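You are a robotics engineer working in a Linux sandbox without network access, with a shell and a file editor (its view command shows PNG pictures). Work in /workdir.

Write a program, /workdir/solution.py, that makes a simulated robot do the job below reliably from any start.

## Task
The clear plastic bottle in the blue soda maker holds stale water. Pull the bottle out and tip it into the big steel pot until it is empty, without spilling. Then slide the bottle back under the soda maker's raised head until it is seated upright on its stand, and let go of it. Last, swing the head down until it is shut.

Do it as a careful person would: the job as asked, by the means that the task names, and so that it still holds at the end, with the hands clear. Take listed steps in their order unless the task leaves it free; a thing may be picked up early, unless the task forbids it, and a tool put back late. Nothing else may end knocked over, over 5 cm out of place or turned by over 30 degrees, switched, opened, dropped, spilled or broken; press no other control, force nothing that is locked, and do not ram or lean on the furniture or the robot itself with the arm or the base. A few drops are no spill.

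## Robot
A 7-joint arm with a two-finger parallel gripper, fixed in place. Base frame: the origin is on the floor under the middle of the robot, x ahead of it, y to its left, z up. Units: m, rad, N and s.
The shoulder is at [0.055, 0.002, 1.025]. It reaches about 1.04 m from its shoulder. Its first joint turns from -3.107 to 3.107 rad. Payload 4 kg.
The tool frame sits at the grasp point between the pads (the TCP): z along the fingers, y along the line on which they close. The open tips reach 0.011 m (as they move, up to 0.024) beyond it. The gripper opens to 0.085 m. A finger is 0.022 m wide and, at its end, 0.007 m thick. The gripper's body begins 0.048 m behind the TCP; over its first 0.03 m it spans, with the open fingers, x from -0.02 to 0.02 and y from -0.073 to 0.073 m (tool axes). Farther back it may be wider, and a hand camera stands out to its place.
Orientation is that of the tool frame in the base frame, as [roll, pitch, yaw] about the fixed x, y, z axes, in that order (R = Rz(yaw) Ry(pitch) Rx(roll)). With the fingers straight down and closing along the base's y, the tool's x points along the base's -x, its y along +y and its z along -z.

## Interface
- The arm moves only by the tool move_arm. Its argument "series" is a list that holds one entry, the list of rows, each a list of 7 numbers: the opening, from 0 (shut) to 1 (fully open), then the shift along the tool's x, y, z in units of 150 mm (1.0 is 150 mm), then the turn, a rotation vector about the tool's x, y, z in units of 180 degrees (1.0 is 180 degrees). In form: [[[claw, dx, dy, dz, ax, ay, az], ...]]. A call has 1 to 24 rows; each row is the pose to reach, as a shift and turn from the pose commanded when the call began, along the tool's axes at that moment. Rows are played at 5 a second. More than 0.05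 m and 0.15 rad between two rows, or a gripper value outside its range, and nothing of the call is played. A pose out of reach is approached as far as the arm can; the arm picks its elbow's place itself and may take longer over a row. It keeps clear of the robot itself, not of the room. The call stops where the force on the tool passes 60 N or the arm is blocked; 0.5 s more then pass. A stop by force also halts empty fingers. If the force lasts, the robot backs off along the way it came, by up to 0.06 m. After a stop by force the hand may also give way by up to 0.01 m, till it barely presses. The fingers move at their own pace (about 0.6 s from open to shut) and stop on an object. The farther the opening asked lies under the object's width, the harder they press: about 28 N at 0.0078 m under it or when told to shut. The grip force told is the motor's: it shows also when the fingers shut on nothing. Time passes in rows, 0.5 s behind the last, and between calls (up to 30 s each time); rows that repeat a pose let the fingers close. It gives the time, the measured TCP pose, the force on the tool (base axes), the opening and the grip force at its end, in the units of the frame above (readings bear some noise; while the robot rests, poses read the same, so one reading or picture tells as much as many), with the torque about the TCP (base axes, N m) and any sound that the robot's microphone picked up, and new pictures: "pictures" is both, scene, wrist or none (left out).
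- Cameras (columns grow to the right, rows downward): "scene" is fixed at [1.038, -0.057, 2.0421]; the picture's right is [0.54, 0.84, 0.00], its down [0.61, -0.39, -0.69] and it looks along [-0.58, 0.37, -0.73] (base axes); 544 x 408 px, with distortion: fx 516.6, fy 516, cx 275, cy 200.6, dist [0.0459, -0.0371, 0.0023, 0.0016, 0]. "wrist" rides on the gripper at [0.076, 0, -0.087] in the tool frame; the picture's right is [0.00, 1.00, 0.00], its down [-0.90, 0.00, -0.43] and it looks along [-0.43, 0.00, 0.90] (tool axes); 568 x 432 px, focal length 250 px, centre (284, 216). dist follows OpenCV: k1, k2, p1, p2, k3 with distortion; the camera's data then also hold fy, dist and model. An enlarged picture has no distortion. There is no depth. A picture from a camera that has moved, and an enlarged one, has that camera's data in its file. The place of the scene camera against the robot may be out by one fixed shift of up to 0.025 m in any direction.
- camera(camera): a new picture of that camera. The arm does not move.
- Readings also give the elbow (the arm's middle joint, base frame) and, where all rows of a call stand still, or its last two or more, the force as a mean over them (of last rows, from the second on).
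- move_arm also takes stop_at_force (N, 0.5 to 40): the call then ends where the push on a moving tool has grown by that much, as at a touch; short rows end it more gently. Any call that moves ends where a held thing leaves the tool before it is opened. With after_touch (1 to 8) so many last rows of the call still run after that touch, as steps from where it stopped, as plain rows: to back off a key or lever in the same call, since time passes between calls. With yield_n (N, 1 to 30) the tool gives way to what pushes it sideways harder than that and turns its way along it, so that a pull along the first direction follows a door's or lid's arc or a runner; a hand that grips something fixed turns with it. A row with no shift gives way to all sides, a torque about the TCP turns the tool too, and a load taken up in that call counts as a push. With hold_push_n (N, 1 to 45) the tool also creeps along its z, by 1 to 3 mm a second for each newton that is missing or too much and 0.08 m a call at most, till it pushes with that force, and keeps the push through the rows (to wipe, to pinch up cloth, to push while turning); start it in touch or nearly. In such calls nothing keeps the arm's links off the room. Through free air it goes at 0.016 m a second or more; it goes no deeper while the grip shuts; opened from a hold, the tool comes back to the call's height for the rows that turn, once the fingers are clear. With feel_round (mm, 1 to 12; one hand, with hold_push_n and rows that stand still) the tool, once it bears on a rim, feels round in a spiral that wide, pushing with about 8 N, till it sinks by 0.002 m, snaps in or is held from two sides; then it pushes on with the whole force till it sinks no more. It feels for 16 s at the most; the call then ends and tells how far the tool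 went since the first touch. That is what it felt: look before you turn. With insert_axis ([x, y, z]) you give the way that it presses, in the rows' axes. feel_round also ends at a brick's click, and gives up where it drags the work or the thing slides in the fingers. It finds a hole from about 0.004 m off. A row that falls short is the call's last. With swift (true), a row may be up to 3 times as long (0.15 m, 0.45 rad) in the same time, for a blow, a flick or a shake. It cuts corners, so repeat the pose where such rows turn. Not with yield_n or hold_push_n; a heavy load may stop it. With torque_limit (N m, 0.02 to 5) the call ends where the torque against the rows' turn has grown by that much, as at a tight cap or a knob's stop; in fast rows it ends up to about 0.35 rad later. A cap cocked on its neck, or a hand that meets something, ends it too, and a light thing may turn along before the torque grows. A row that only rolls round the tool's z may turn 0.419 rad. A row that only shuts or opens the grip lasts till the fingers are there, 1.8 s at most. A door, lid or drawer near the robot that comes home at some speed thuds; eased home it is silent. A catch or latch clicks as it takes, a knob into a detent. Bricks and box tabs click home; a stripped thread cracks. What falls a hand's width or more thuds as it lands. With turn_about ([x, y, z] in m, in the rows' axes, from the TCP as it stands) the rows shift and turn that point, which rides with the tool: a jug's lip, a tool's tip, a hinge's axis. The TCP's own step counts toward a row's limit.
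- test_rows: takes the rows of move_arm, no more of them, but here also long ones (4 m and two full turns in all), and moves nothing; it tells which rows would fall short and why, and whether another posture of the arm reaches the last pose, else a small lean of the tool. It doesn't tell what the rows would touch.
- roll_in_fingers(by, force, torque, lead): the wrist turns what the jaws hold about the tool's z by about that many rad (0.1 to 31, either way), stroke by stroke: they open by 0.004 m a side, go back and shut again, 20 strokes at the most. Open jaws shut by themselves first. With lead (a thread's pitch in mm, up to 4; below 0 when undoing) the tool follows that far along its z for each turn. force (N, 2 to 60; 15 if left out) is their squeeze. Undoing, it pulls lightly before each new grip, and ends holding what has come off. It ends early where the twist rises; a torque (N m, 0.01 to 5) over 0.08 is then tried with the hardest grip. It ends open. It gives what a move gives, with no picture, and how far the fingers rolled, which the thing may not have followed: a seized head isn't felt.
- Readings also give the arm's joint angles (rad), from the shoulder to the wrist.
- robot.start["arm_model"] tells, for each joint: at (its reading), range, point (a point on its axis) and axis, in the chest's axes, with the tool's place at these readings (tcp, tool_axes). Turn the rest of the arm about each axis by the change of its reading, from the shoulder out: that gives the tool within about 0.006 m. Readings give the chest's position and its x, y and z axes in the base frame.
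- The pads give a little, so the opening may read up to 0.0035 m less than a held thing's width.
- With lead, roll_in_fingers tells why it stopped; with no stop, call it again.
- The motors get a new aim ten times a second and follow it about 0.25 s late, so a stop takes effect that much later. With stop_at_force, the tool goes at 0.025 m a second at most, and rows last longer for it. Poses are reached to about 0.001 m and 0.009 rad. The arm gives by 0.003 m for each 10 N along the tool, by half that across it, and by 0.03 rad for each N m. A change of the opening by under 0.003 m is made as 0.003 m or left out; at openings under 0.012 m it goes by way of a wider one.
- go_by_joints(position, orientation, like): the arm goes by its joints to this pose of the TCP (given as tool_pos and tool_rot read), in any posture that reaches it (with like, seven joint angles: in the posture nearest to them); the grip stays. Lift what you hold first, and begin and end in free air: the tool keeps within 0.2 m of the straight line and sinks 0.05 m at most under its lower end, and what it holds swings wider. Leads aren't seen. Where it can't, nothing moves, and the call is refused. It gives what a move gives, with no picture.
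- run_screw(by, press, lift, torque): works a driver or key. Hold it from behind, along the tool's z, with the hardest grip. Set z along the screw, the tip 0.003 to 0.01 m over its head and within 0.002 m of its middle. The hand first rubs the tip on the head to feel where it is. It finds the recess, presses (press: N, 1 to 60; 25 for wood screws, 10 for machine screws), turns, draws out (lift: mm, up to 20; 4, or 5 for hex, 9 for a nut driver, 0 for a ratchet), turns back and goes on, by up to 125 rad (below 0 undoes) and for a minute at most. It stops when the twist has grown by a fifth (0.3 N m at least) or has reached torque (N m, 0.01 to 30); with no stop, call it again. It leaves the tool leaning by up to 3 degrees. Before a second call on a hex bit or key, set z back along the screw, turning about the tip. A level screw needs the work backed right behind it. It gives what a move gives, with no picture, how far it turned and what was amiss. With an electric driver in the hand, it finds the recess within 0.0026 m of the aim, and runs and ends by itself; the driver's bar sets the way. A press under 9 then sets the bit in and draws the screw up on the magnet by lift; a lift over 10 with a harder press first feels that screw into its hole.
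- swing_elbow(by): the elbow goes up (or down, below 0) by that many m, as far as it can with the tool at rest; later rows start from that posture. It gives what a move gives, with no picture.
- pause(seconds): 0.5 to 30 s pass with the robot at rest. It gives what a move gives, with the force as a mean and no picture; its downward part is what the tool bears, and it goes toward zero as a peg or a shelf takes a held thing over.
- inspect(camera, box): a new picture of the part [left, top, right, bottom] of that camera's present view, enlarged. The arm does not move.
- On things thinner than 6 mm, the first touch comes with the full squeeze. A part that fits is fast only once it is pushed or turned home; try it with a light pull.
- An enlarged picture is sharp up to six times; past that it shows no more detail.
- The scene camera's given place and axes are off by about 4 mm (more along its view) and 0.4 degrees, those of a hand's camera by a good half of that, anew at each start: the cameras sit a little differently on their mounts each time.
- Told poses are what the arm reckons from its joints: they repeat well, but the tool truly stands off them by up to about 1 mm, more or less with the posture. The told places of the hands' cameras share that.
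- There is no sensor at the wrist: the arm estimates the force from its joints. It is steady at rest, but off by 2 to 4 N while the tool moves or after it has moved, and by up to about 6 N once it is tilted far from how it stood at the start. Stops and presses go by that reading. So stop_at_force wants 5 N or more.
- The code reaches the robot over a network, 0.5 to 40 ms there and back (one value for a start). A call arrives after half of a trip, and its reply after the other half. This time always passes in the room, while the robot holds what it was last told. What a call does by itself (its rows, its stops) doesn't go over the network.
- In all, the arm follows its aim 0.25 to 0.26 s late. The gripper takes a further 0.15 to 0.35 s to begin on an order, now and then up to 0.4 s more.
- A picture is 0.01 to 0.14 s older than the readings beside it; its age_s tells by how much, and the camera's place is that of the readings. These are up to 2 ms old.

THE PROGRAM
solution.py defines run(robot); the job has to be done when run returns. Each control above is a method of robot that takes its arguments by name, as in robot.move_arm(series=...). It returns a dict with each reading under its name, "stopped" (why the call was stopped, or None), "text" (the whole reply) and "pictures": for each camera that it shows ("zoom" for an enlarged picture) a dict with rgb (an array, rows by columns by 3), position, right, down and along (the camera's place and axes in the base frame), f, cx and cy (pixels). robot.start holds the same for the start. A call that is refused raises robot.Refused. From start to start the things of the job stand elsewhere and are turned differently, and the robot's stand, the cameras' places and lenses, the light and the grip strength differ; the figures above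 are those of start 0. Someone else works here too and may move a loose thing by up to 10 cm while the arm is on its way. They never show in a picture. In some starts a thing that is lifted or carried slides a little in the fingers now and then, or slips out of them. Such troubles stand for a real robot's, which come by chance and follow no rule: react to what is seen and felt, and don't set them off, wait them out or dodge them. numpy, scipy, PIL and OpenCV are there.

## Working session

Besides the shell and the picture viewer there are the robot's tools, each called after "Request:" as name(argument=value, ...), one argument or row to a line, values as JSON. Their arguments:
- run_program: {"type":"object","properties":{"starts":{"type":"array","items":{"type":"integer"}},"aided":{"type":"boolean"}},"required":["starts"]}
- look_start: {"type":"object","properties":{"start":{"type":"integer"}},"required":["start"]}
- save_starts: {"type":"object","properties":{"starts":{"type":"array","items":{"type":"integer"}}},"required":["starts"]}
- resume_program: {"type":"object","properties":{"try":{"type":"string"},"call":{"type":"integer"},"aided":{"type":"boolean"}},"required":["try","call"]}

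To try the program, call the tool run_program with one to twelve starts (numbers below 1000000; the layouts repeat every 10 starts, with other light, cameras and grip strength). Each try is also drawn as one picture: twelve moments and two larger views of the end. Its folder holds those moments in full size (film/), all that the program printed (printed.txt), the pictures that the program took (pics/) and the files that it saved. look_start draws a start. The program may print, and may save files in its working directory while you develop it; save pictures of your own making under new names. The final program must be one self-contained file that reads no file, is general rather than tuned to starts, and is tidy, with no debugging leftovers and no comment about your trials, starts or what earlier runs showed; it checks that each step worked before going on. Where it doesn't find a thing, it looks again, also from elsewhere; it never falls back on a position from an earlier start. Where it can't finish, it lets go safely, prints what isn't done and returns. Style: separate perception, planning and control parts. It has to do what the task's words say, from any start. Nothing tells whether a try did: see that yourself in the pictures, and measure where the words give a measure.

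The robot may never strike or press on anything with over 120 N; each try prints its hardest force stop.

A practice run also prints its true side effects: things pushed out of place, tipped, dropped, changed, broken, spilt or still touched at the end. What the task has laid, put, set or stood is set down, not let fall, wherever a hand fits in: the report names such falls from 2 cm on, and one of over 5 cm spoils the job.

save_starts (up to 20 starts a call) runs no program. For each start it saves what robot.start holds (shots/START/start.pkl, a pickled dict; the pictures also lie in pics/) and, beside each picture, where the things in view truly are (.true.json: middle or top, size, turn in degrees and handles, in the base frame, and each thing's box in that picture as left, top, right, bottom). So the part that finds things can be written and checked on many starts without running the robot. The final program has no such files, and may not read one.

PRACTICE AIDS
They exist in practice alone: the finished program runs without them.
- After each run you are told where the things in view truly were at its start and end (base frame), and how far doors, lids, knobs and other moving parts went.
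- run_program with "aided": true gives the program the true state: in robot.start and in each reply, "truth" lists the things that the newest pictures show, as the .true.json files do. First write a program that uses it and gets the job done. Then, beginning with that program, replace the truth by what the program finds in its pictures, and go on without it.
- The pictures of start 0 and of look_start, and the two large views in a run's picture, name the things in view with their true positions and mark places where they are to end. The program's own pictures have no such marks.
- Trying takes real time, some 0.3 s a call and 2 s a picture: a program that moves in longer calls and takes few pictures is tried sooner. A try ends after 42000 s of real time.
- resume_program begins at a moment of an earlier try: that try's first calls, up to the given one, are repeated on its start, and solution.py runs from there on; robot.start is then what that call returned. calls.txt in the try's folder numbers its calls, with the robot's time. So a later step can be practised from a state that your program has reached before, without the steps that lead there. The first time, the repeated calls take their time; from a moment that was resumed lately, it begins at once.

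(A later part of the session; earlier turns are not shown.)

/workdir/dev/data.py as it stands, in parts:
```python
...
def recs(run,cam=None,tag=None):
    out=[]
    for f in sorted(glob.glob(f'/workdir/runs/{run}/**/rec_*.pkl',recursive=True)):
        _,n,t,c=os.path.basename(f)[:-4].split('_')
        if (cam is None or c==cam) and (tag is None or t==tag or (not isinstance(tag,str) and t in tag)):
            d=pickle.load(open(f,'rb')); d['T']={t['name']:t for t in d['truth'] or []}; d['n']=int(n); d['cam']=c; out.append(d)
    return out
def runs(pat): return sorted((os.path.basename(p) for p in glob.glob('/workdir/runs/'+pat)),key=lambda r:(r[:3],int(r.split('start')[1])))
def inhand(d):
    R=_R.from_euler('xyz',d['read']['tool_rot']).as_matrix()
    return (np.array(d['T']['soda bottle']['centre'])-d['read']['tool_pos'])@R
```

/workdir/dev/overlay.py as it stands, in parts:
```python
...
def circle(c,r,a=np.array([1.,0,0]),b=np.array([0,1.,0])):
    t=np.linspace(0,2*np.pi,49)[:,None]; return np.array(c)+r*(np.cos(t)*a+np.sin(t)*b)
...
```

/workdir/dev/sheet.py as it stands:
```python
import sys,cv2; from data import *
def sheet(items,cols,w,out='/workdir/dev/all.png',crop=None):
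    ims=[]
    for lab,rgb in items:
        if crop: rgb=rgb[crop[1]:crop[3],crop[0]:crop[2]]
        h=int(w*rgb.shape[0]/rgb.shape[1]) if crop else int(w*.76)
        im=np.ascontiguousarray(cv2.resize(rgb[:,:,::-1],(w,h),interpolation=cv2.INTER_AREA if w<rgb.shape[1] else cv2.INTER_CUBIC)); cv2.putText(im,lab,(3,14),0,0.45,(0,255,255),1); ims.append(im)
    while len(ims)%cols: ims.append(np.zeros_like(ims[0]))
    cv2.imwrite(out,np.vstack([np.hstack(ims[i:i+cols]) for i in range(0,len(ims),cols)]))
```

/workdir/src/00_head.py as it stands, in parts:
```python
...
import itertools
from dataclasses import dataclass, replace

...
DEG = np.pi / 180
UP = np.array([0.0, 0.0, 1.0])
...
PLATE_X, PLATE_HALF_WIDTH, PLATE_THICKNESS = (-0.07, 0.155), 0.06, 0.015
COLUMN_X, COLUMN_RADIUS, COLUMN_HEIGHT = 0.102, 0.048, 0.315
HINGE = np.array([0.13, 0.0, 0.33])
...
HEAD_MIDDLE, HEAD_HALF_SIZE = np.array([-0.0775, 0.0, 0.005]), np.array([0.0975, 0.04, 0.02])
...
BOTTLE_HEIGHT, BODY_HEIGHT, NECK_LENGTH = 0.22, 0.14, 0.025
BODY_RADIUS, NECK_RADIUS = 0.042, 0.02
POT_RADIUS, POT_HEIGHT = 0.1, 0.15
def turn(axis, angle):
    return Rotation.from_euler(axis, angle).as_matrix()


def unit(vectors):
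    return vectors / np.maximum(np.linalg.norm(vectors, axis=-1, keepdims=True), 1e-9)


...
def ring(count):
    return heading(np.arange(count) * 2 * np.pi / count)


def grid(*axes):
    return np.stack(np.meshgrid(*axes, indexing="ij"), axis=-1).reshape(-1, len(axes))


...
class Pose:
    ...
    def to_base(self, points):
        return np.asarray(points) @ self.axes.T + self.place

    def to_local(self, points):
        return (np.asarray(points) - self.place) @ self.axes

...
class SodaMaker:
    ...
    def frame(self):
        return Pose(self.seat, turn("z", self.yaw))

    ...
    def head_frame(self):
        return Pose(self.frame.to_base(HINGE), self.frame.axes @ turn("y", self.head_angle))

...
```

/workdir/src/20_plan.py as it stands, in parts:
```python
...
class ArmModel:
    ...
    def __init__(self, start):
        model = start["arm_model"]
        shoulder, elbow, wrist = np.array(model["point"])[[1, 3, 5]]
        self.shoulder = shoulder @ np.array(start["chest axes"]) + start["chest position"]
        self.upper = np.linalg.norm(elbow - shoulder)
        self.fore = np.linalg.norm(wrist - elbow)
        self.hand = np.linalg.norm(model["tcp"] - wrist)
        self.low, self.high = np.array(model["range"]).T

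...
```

View /workdir/dev/all.png

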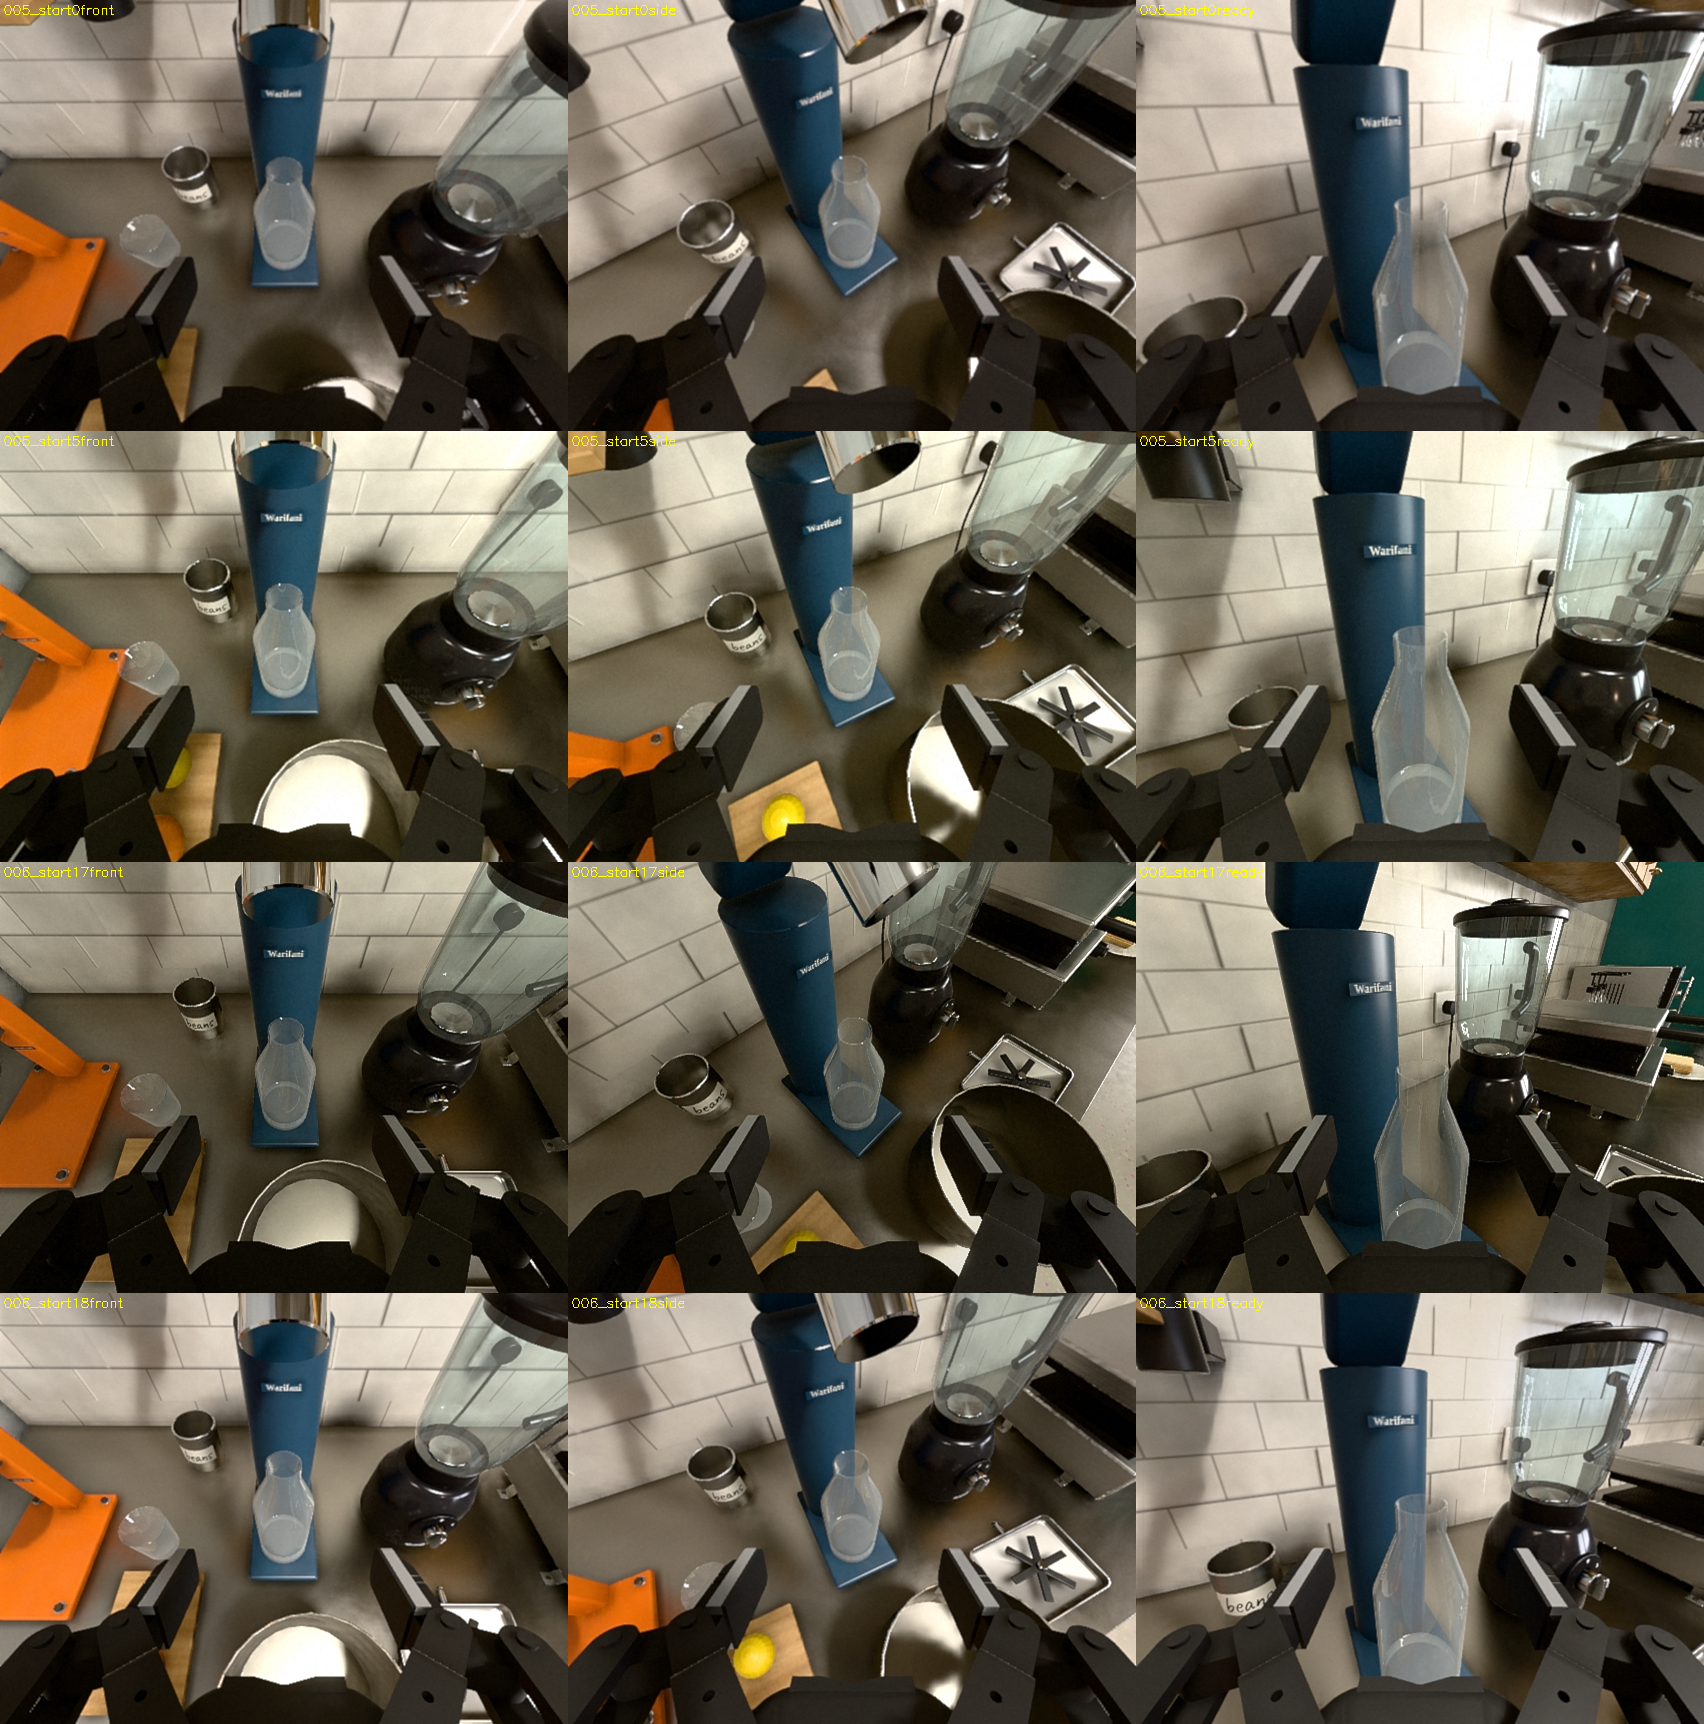

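View /workdir/dev/all2.png

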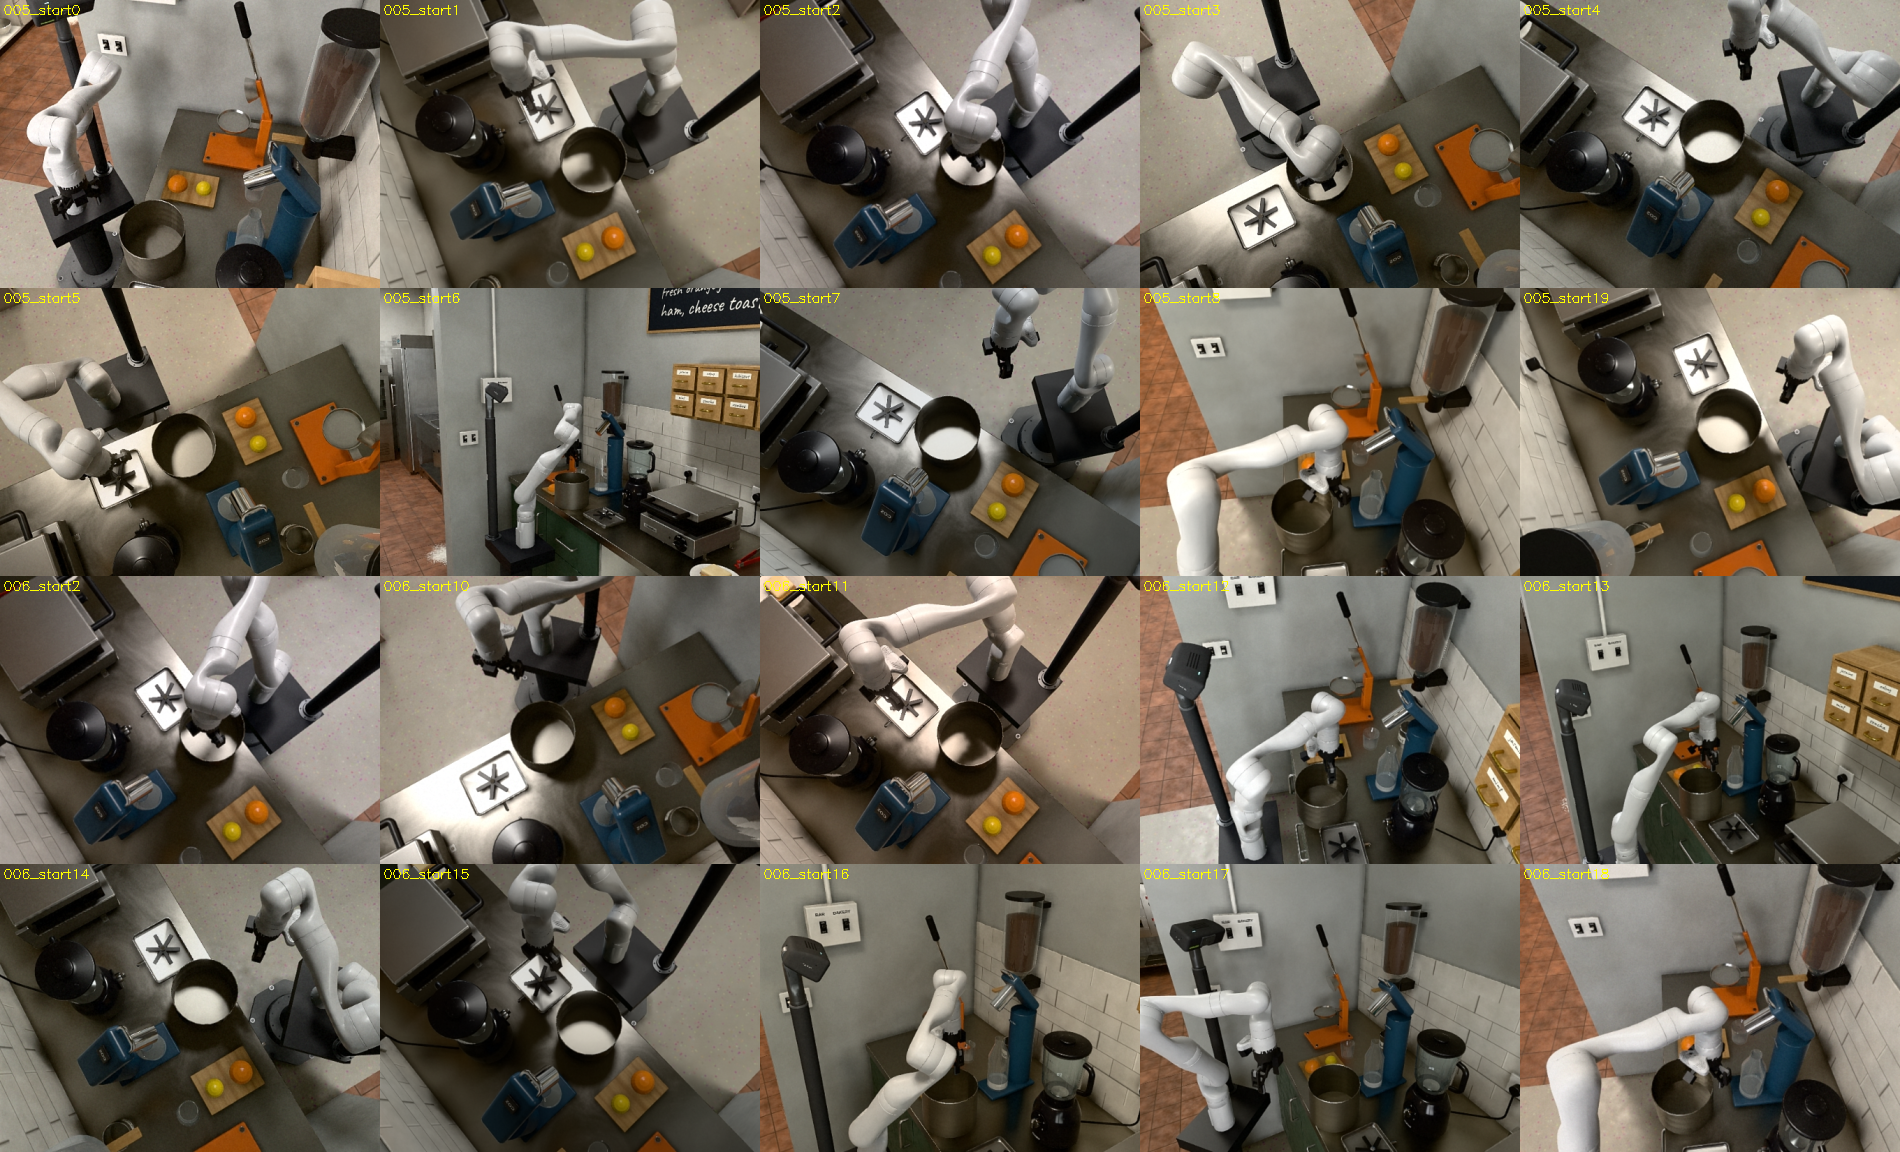

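```bash
cd /workdir/dev; python -c "
from sheet import *
it=[]
for r in ['005_start5','005_start7','006_start10','006_start18']:
    for d in recs(r,'wrist',['grip','lift','out','high','over','t60','t100','upright','low','hover']): it.append((r[9:]+d['tag']+str((inhand(d)*1000).round().astype(int)),d['pic']['rgb']))
sheet(it,10,200,crop=(184,170,384,420))
import json,glob
print(set(json.dumps({k:v for k,v in json.load(open(f)).items() if k in('f','cx','cy','dist','model')}) for f in glob.glob('../shots/*/pics/*wrist.json')))
print(set(json.dumps({k:v for k,v in json.load(open(f)).items() if k in('f','dist','model')}) for f in glob.glob('../shots/*/pics/*scene.json')))
"
```

```text
{'{"f": 250.0, "cx": 284.0, "cy": 216.0}'}
{'{"f": 547.3, "dist": [0.0459, -0.0371, 0.0023, 0.0016, 0], "model": "radial"}', '{"f": 476.7, "dist": [0.0459, -0.0371, 0.0023, 0.0016, 0], "model": "radial"}', '{"f": 377.3, "dist": [0.0459, -0.0371, 0.0023, 0.0016, 0], "model": "radial"}', '{"f": 369.6, "dist": [0.0459, -0.0371, 0.0023, 0.0016, 0], "model": "radial"}', '{"f": 540.6, "dist": [0.0459, -0.0371, 0.0023, 0.0016, 0], "model": "radial"}', '{"f": 516.6, "dist": [0.0459, -0.0371, 0.0023, 0.0016, 0], "model": "radial"}', '{"f": 477.6, "dist": [0.0459, -0.0371, 0.0023, 0.0016, 0], "model": "radial"}'}
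```

View /workdir/dev/all.png

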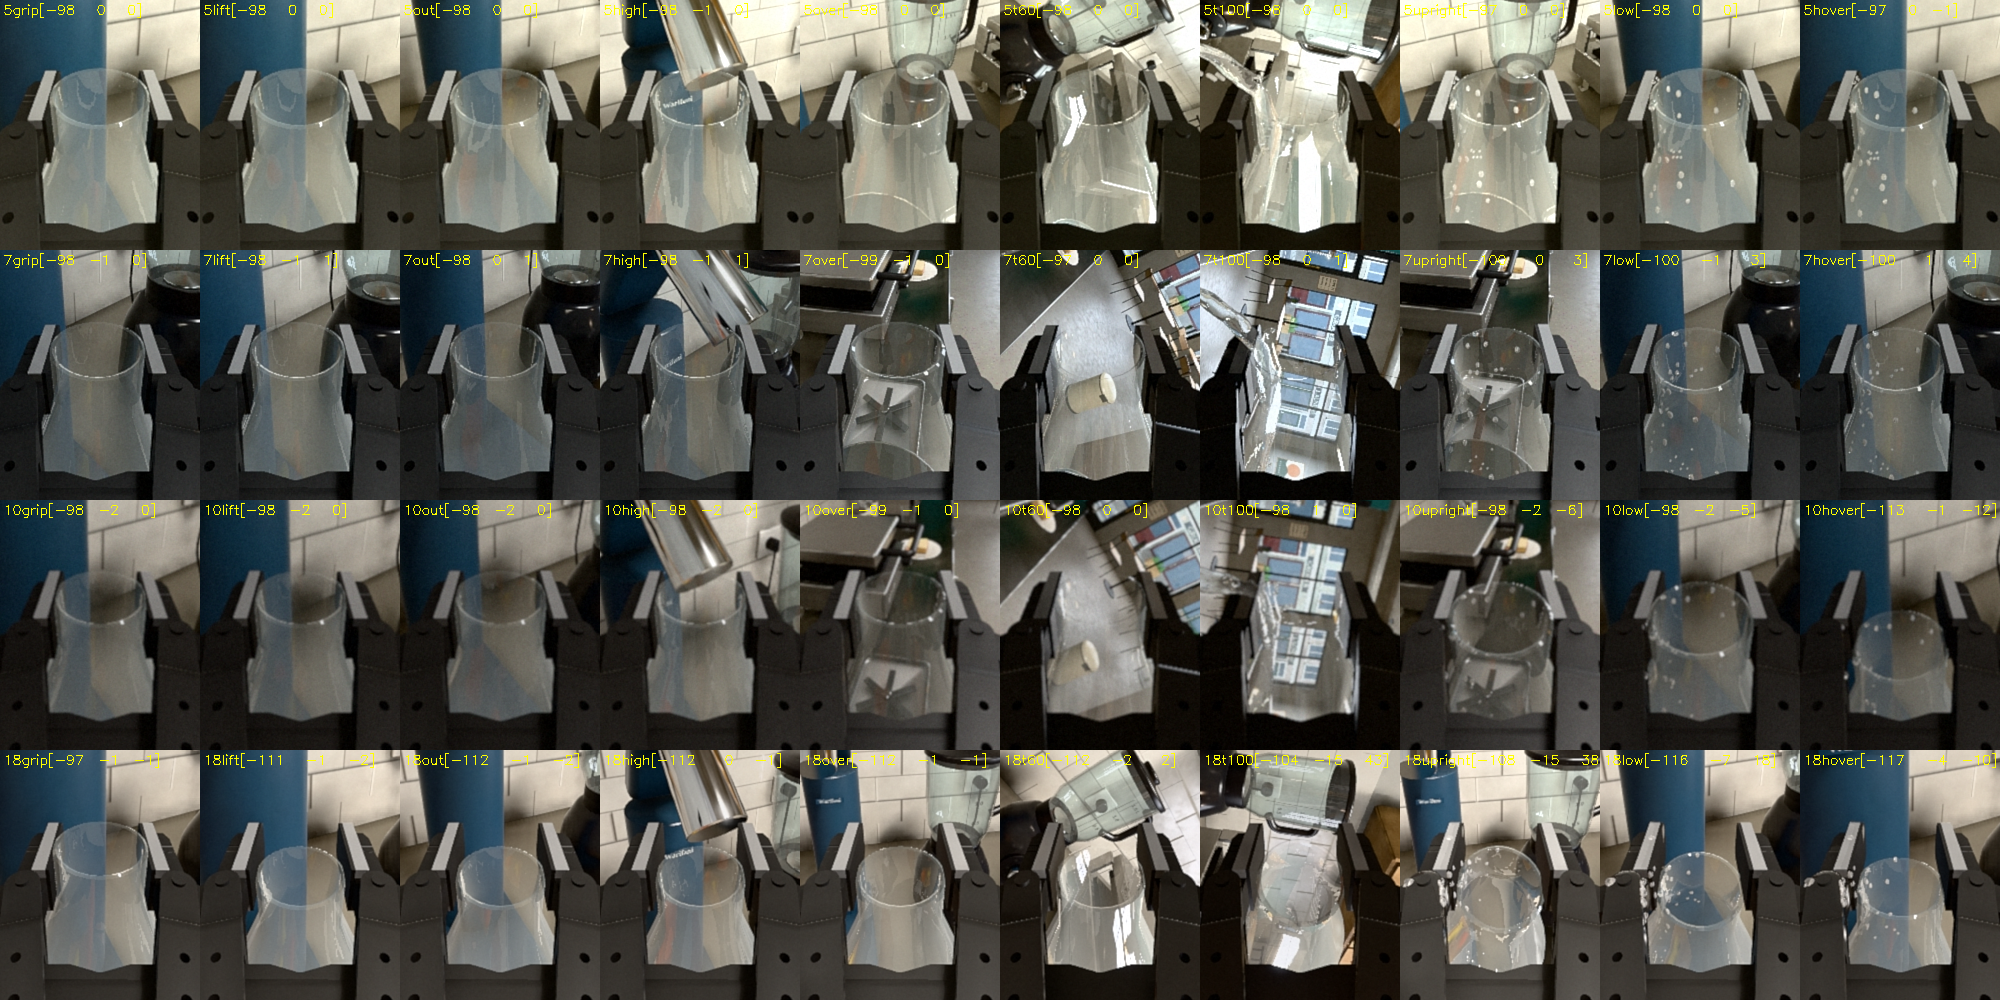

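```bash
cd /workdir; cat > src/10_see.py <<'EOF'
# ======================================================================================
# Perception: the outlines of known shapes are laid over the edges in the pictures
# ======================================================================================

class View:
    """A picture with its camera and, for the wrist camera, the hand that hides a part of it."""

    def __init__(self, picture, tool=None, width=None):
        self.rgb = cv2.GaussianBlur(picture["rgb"].astype(np.float32), (0, 0), 0.8)
        axes = np.column_stack([picture[name] for name in ("right", "down", "along")])
        self.camera = Pose(np.array(picture["position"]), axes)
        self.focal = picture["f"]
        self.centre = np.array([picture["cx"], picture["cy"]]) - 0.5
        self.tool, self.width = tool, width
        self._fields = {}

    @cached_property
    def blueness(self):
        red, green, blue = cv2.split(self.rgb)
        return np.clip(np.minimum(blue - red, 3 * (blue - green)) / (blue + red + 12), 0, 1)

    @cached_property
    def lightness(self):
        return np.log(self.rgb.mean(axis=2) + 25)

    def project(self, points):
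        local = self.camera.to_local(points)
        return self.centre + self.focal * local[..., :2] / np.maximum(local[..., 2:], 1e-3)

    def ray(self, pixel):
        return unit(self.camera.axes @ [*((pixel - self.centre) / self.focal), 1])

    def shows(self, points):
        pixels = self.project(points)
        inside = ((pixels > 2) & (pixels < np.array(self.rgb.shape[1::-1]) - 3)).all(axis=-1)
        if self.tool is None:
            return inside
        eye, local = self.tool.to_local(self.camera.place), self.tool.to_local(points)
        crossing = eye + (local - eye) * eye[0] / np.maximum(eye[0] - local[..., :1], 1e-6)
        aside, ahead = np.abs(crossing[..., 1]) - self.width / 2, crossing[..., 2]
        on_hand = (ahead < -0.03) | ((aside > -0.006) & (ahead < np.where(aside < 0.018, 0.03, -0.012)))
        return inside & ~(on_hand & (local[..., 0] < 0))

    def sample(self, image, pixels):
        return cv2.remap(image, pixels.astype(np.float32), None, cv2.INTER_LINEAR)

    def edges(self, cue, blur):
        """The direction of the cue's edge at each pixel, fading where it is faint."""
        if (cue, blur) not in self._fields:
            down, right = np.gradient(getattr(self, cue.image))
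            field = ((right + 1j * down) / np.sqrt(right**2 + down**2 + cue.faint**2)) ** cue.symmetry
            self._fields[cue, blur] = cv2.GaussianBlur(np.dstack([field.real, field.imag]), (0, 0), blur)
        return self._fields[cue, blur]


@dataclass(frozen=True)
class Cue:
    """What marks an outline: a rise toward its inside (symmetry 1) or any edge (symmetry 2)."""
    image: str
    faint: float
    symmetry: int


BLUE_INSIDE, LIGHT_INSIDE, ANY_EDGE = Cue("blueness", 0.05, 1), Cue("lightness", 0.025, 1), Cue("lightness", 0.02, 2)


def outline(view, solids, screens=()):
    """Points and tangents on the joint outline of convex solids, where no screen is in front."""
    hulls = [solid[cv2.convexHull(view.project(solid).astype(np.float32), returnPoints=False)[:, 0]]
             for solid in (*solids, *screens)]
    polygons = [view.project(hull) for hull in hulls]
    found = []
    for hull, polygon in zip(hulls[:len(solids)], polygons):
        points, tangents = spread_round(hull, polygon)
        free = view.shows(points)
        for other in polygons:
            if other is not polygon:
                sides = unit(np.roll(other, -1, axis=0) - other)
                offsets = view.project(points)[:, None] - other
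                free &= (sides[:, 0] * offsets[..., 1] - sides[:, 1] * offsets[..., 0]).min(axis=1) < -1
        found.append(np.stack([points, tangents])[:, free])
    return np.concatenate(found, axis=1)


def spread_round(corners, pixels, count=120):
    """Points spread evenly round a closed polygon in the picture, and their tangents."""
    lengths = np.minimum(np.linalg.norm(np.roll(pixels, -1, axis=0) - pixels, axis=1), 600)
    marks = np.interp((np.arange(count) + 0.5) / count * lengths.sum(),
                      np.cumsum([0, *lengths]), np.arange(len(corners) + 1))
    index = marks.astype(int)
    sides = (np.roll(corners, -1, axis=0) - corners)[index]
    return corners[index] + (marks - index)[:, None] * sides, unit(sides)


def support(view, cue, points, tangents, shifts, step):
    """How well each point of an outline, moved by each of the shifts, lies on an edge (-1 to 1)."""
    along = unit(view.project(points + 1e-4 * tangents) - view.project(points))
    inward = (1j * (along[:, 0] + 1j * along[:, 1])) ** cue.symmetry
    pixel_step = step * view.focal / np.linalg.norm(points - view.camera.place, axis=1).mean()
    field = view.edges(cue, 2.0 ** np.round(np.log2(max(0.5, 0.35 * pixel_step))))
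    edges = view.sample(field, view.project(points + shifts[:, None]))
    return edges[..., 0] * inward.real + edges[..., 1] * inward.imag


@dataclass(frozen=True)
class Fit:
    place: np.ndarray
    angle: float
    score: float


def fit_outline(trace, cue, views, place, reach, step, angle=0.0, angle_reach=0.0, angle_step=1.0):
    """The place and angle within reach at which `trace(view, place, angle)` fits best, coarse to fine."""
    def steps(span, size):
        count = int(np.ceil(span / size - 1e-6))
        return np.linspace(-span, span, 2 * count + 1)

    while True:
        shifts, angles = grid(*[steps(span, step) for span in reach]), angle + steps(angle_reach, angle_step)
        totals, counts = np.zeros((len(angles), len(shifts))), np.full((len(angles), 1), 10)
        for (index, trial), view in itertools.product(enumerate(angles), views):
            points, tangents = trace(view, place, trial)
            if len(points):
                totals[index] += support(view, cue, points, tangents, shifts, step).sum(axis=1)
                counts[index] += len(points)
        scores = totals / counts
        best = np.unravel_index(scores.argmax(), scores.shape)
        angle, place = float(angles[best[0]]), place + shifts[best[1]]
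        if step < 0.0006:
            return Fit(place, angle, float(scores[best]))
        reach, angle_reach = np.minimum(reach, step), min(angle_reach, angle_step)
        step, angle_step = step / 2, angle_step / 2


def lathe(*profile):
    """Corners of an upright round solid, from (height, radius) pairs."""
    return np.vstack([height * UP + radius * ring(32) for height, radius in profile])


PLATE = grid(PLATE_X, (-PLATE_HALF_WIDTH, PLATE_HALF_WIDTH), (-PLATE_THICKNESS, 0))
COLUMN = lathe((0, COLUMN_RADIUS), (COLUMN_HEIGHT, COLUMN_RADIUS)) + [COLUMN_X, 0, 0]
HEAD = HEAD_MIDDLE + HEAD_HALF_SIZE * grid(*[(-1, 1)] * 3)
BODY = lathe((0, BODY_RADIUS), (BODY_HEIGHT, BODY_RADIUS), (BOTTLE_HEIGHT - NECK_LENGTH, NECK_RADIUS))
NECK = lathe((BOTTLE_HEIGHT - NECK_LENGTH, NECK_RADIUS), (BOTTLE_HEIGHT, NECK_RADIUS))
POT = lathe((-POT_HEIGHT, POT_RADIUS), (0, POT_RADIUS))


EOF
sed -i 's/^from dataclasses import dataclass, replace/from dataclasses import dataclass, replace\nfrom functools import cached_property/' src/00_head.py
cat > dev/P.py <<'EOF'
import sys,time; sys.path.insert(0,'/workdir/dev')
from sheet import *
import types
_m=types.ModuleType('S'); sys.modules['S']=_m
exec(compile(''.join(open('/workdir/src/'+f).read() for f in sorted(os.listdir('/workdir/src')) if f[0] in '012'),'S','exec'),_m.__dict__)
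from S import *
import S
def V(d):
    if d['cam']=='scene': return View(d['pic'])
    return View(d['pic'],Pose(np.array(d['read']['tool_pos']),turn('xyz',d['read']['tool_rot'])),d['read']['gripper_width'])
def truemaker(r):
    for d in recs(r,tag=['start','survey']):
        if 'soda maker head' in d['T']:
            h=d['T']['soda maker head']; yaw=np.arctan2(-h['axis'][0],h['axis'][1]); return SodaMaker(np.array(h['pivot'])-turn('z',yaw)@HINGE,yaw)
def truepot(r):
    for d in recs(r,tag=['start','survey']):
        if 'steel pot' in d['T']: return np.array(d['T']['steel pot']['centre'])+0.075*UP
def draw(d,sets,k=1):
    v=V(d); im=np.ascontiguousarray(cv2.resize(d['pic']['rgb'],None,fx=k,fy=k,interpolation=cv2.INTER_CUBIC))
    for pts,c in zip(sets,[(255,0,0),(0,255,0),(255,255,0),(255,0,255)]):
        for p in (v.project(pts)+.5)*k-.5:
            if abs(p).max()<5000: cv2.circle(im,(int(round(p[0])),int(round(p[1]))),1,c,-1)
    return im
RUNS=runs('00[56]_*')
np.set_printoptions(precision=1,suppress=True,linewidth=200)
EOF
cd dev; python -c "
from P import *
it=[]
r='005_start3'; m=truemaker(r)
for d in recs(r,'wrist',['survey','front','side','ready']):
    v=V(d)
    a=outline(v,[m.frame.to_base(PLATE),m.frame.to_base(COLUMN),m.head_frame.to_base(HEAD)],[BODY+m.seat])[0]
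    b=outline(v,[BODY+m.seat,NECK+m.seat])[0]; c=truepot(r)+ring(90)*.1
    it.append((d['tag'],draw(d,[a,b,c[v.shows(c)]],3)))
sheet(it,4,500,crop=(560,0,1160,1296))
"
```

```text
(no output)
```

View /workdir/dev/all.png

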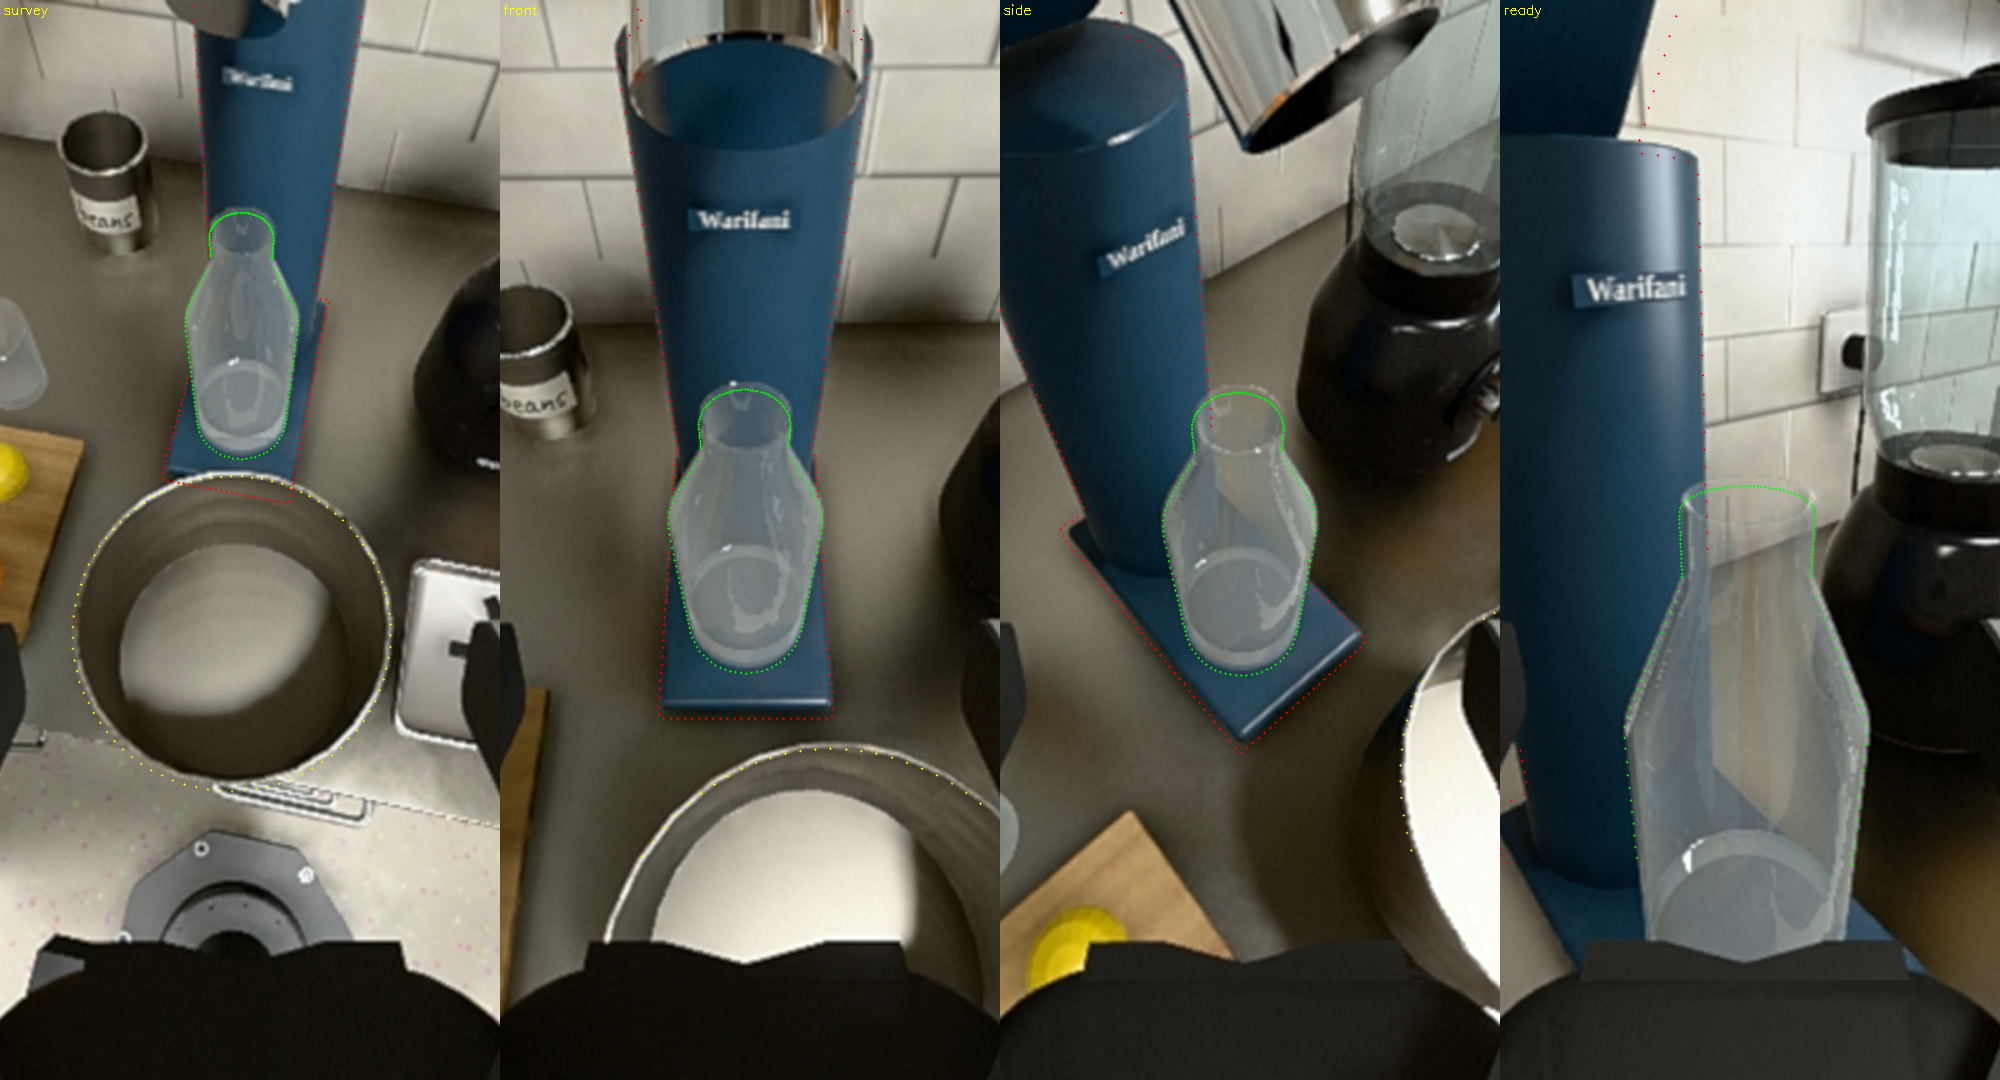

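```bash
cd /workdir/dev; cat > t_fit.py <<'EOF'
from P import *
def tr_maker(v,place,a):
    m=SodaMaker(place,a); return outline(v,[m.frame.to_base(S.PLATE),m.frame.to_base(S.COLUMN)],[BODY+m.seat])
def tr_bottle(v,place,a): return outline(v,[BODY+place,NECK+place])
def tr_pot(v,place,a):
    p=place+ring(90)*0.099; return np.stack([p,np.cross(UP,ring(90))])[:,v.shows(p)]
E=[]
for r in RUNS:
    m=truemaker(r); D={d['tag']:V(d) for d in recs(r,'wrist',['survey','front','side','ready'])}
    t=time.time()
    f=fit_outline(tr_maker,BLUE_INSIDE,list(D.values()),m.seat+.005,[.012]*3,.004,m.yaw+.03,.08,.04)
    b=fit_outline(tr_bottle,LIGHT_INSIDE,list(D.values()),m.seat+.005,[.012]*3,.004)
    p=fit_outline(tr_pot,ANY_EDGE,[D['survey']],truepot(r)+[.05,.05,0],[.25,.25,0],.005)
    e=np.r_[m.frame.to_local(f.place)*1e3,(f.angle-m.yaw)/DEG,f.score*100,m.frame.to_local(b.place)*1e3,b.score*100,(p.place-truepot(r))@m.frame.axes*1e3,p.score*100]
    E.append(e); print('%-12s'%r,e,'%.1f'%(time.time()-t))
print(np.mean(E,0));print(np.std(E,0))
EOF
python t_fit.py
```

```text
005_start0   [11.  -2.5  4.  -0.9 45.2  0.4 -0.4  0.5 84.4  1.8  0.9  0.  77.7] 0.4
005_start1   [ 14.5  -4.  -13.   -2.   32.2  -1.5  -1.   -2.   82.1  -0.9   1.9   0.   58.6] 0.3
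005_start2   [  2.   -2.5 -11.5  -0.3  56.5  -1.5  -2.    1.   84.   -0.3   1.3   0.   71.7] 0.3
005_start3   [ 4.5 -2.   2.  -0.3 41.2  0.5 -1.   5.  85.7  5.9 -1.6  0.  77.5] 0.3
005_start4   [-0.7 -1.4 -5.5 -0.9 54.6 -2.5 -1.1 -1.5 87.7 -1.3  3.1  0.  74. ] 0.3
005_start5   [ 12.5  -1.  -13.5  -0.9  34.   -2.    1.    3.   87.8   0.3   3.4   0.   71.7] 0.3
005_start6   [  3.   -1.5 -12.   -0.9  55.6  -3.   -1.    7.   78.9   0.6   1.9   0.   74.8] 0.3
005_start7   [ 1.1  0.4 -4.   0.  57.4 -0.   0.7 -1.5 86.8 -0.   2.7  0.  76.2] 0.3
005_start8   [  4.9  -0.7 -12.    0.9  30.2  -0.4  -0.4   0.5  86.4   2.4   0.7   0.   68.7] 0.3
005_start19  [ 2.1 -2.8 -4.  -0.3 47.6 -1.8 -1.1  1.5 84.   2.4  0.2  0.  74.4] 0.3
006_start2   [ 1.5 -2.5 -9.5 -0.  55.8 -1.  -2.   1.  82.8  1.9  0.3  0.  71.8] 0.3
006_start10  [ 9.5 -3.9 -5.  -2.9 44.7 -4.2 -2.1 -0.5 80.  -1.1  2.4  0.  72.3] 0.3
006_start11  [  4.   -2.  -14.   -0.6  49.9   0.   -1.5  -1.5  86.    4.1  -0.3   0.   69.5] 0.3
006_start12  [ 3.   3.  -9.5 -0.6 54.6 -0.5  3.   1.5 83.8 -4.7  2.2  0.  74.4] 0.3
006_start13  [ 4.5 -0.5 -1.5 -0.  38.4  0.5  0.   1.5 86.4  5.3 -0.3  0.  77.7] 0.3
006_start14  [11.  -4.6 -5.5 -1.1 50.  -0.4 -2.5  0.  85.1  1.1 -0.2  0.  73.5] 0.3
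006_start15  [ 10.   -2.5 -14.   -0.6  55.9  -1.   -2.   -1.5  81.8   1.2  -0.6   0.   71.1] 0.3
006_start16  [12.  -3.5 -9.  -0.9 35.  -0.5 -2.5  0.  85.8  0.  -0.3  0.  73.9] 0.3
006_start17  [ 7.4 -6.   0.  -0.6 40.  -0.4 -3.2 -2.5 85.5 -1.1 -0.2  0.  73.8] 0.3
006_start18  [  9.2  -1.4 -10.5  -1.1  41.3  -2.1  -0.7  -2.5  86.2   1.1  -0.7   0.   63.2] 0.3
[ 6.4 -2.1 -7.4 -0.7 46.  -1.1 -1.   0.4 84.6  0.9  0.8  0.  72.3]
[4.4 1.9 5.4 0.8 8.8 1.2 1.4 2.4 2.4 2.4 1.4 0.  4.6]
```

```bash
cd /workdir/dev; python -c "
from P import *
it=[]
for r in ['005_start1','005_start2','005_start8','006_start17']:
  for d in recs(r,'wrist',['front','side'])+recs(r,'scene',['start']):
    v=V(d); R,G,B=cv2.split(v.rgb)
    for b in (v.blueness,np.clip((B-R)/(B+R+12)+.25,0,1)):
      it.append((r,np.dstack([b*255]*3).astype(np.uint8)))
sheet(it,6,330)
for r in RUNS:
    d=recs(r,'wrist','front')[0]; v=V(d); print(r,v.rgb[130,284],v.rgb[278,284],v.rgb[230,220],v.rgb[60,200])
d=recs('006_start17','wrist','ready')[0]; print(V(d).rgb[70,540])
"
```

```text
005_start0 [28.7 60.4 78.8] [48.7 71.5 88.9] [87.4 77.6 61.2] [179.4 166.9 152.5]
005_start1 [35.  68.6 84.6] [61.5 83.2 96.5] [72.8 65.1 43.5] [212.2 196.  174.4]
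005_start2 [21.9 54.6 75.9] [42.3 65.8 87.9] [58.7 51.4 40.5] [173.4 165.4 156.7]
005_start3 [29.9 65.1 85.1] [42.4 66.9 83.3] [73.8 68.8 52.6] [183.9 179.5 167.1]
005_start4 [33.1 71.9 96. ] [ 49.3  79.1 100.6] [65.  61.3 47.4] [199.9 196.  185.6]
005_start5 [33.3 71.  90.7] [ 61.7  88.  102.2] [88.  79.9 55.3] [207.6 198.6 175.9]
005_start6 [21.6 57.7 78.7] [43.6 73.1 93.6] [63.7 59.5 43.8] [171.4 172.5 162.2]
005_start7 [24.6 62.7 85.5] [35.  62.2 80.3] [53.4 50.2 37.7] [187.4 186.  175.1]
005_start8 [30.8 58.7 76.9] [58.6 77.7 92. ] [75.  60.9 39. ] [201.6 179.2 160.5]
005_start19 [ 37.3  76.6 101.1] [47.4 74.3 93.9] [86.5 80.3 66.6] [195.3 186.5 177.4]
006_start2 [21.8 54.3 75.9] [42.2 64.4 85.4] [57.6 50.4 39.6] [171.1 163.5 154.7]
006_start10 [17.9 48.2 66.9] [35.6 60.7 77.4] [71.1 61.3 43.4] [171.9 162.  147.5]
006_start11 [26.2 56.2 75.8] [46.4 67.6 85.9] [60.8 53.4 40.1] [172.1 163.1 155.3]
006_start12 [32.9 71.  92.9] [ 58.7  86.8 106.2] [77.7 67.8 51.2] [210.2 198.4 181.5]
006_start13 [22.5 56.  73.6] [38.5 61.2 74.4] [59.5 52.8 36. ] [177.1 169.7 154.4]
006_start14 [23.6 57.7 78.1] [38.1 65.3 83.6] [60.5 53.  36. ] [189.1 178.9 165.8]
006_start15 [17.6 47.  64.9] [26.9 50.2 65.6] [57.9 52.9 39.1] [150.6 143.5 130.6]
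006_start16 [21.3 49.6 63.7] [43.5 63.9 75.6] [67.8 56.9 37.6] [157.8 143.8 125.7]
006_start17 [25.1 54.6 69.2] [25.  48.7 58.6] [64.5 57.1 38.5] [172.8 162.7 144.1]
006_start18 [38.6 72.7 94. ] [ 74.3  99.  118.5] [85.2 74.6 57. ] [215.3 203.3 187.2]
[15.2 64.7 54.8]
```

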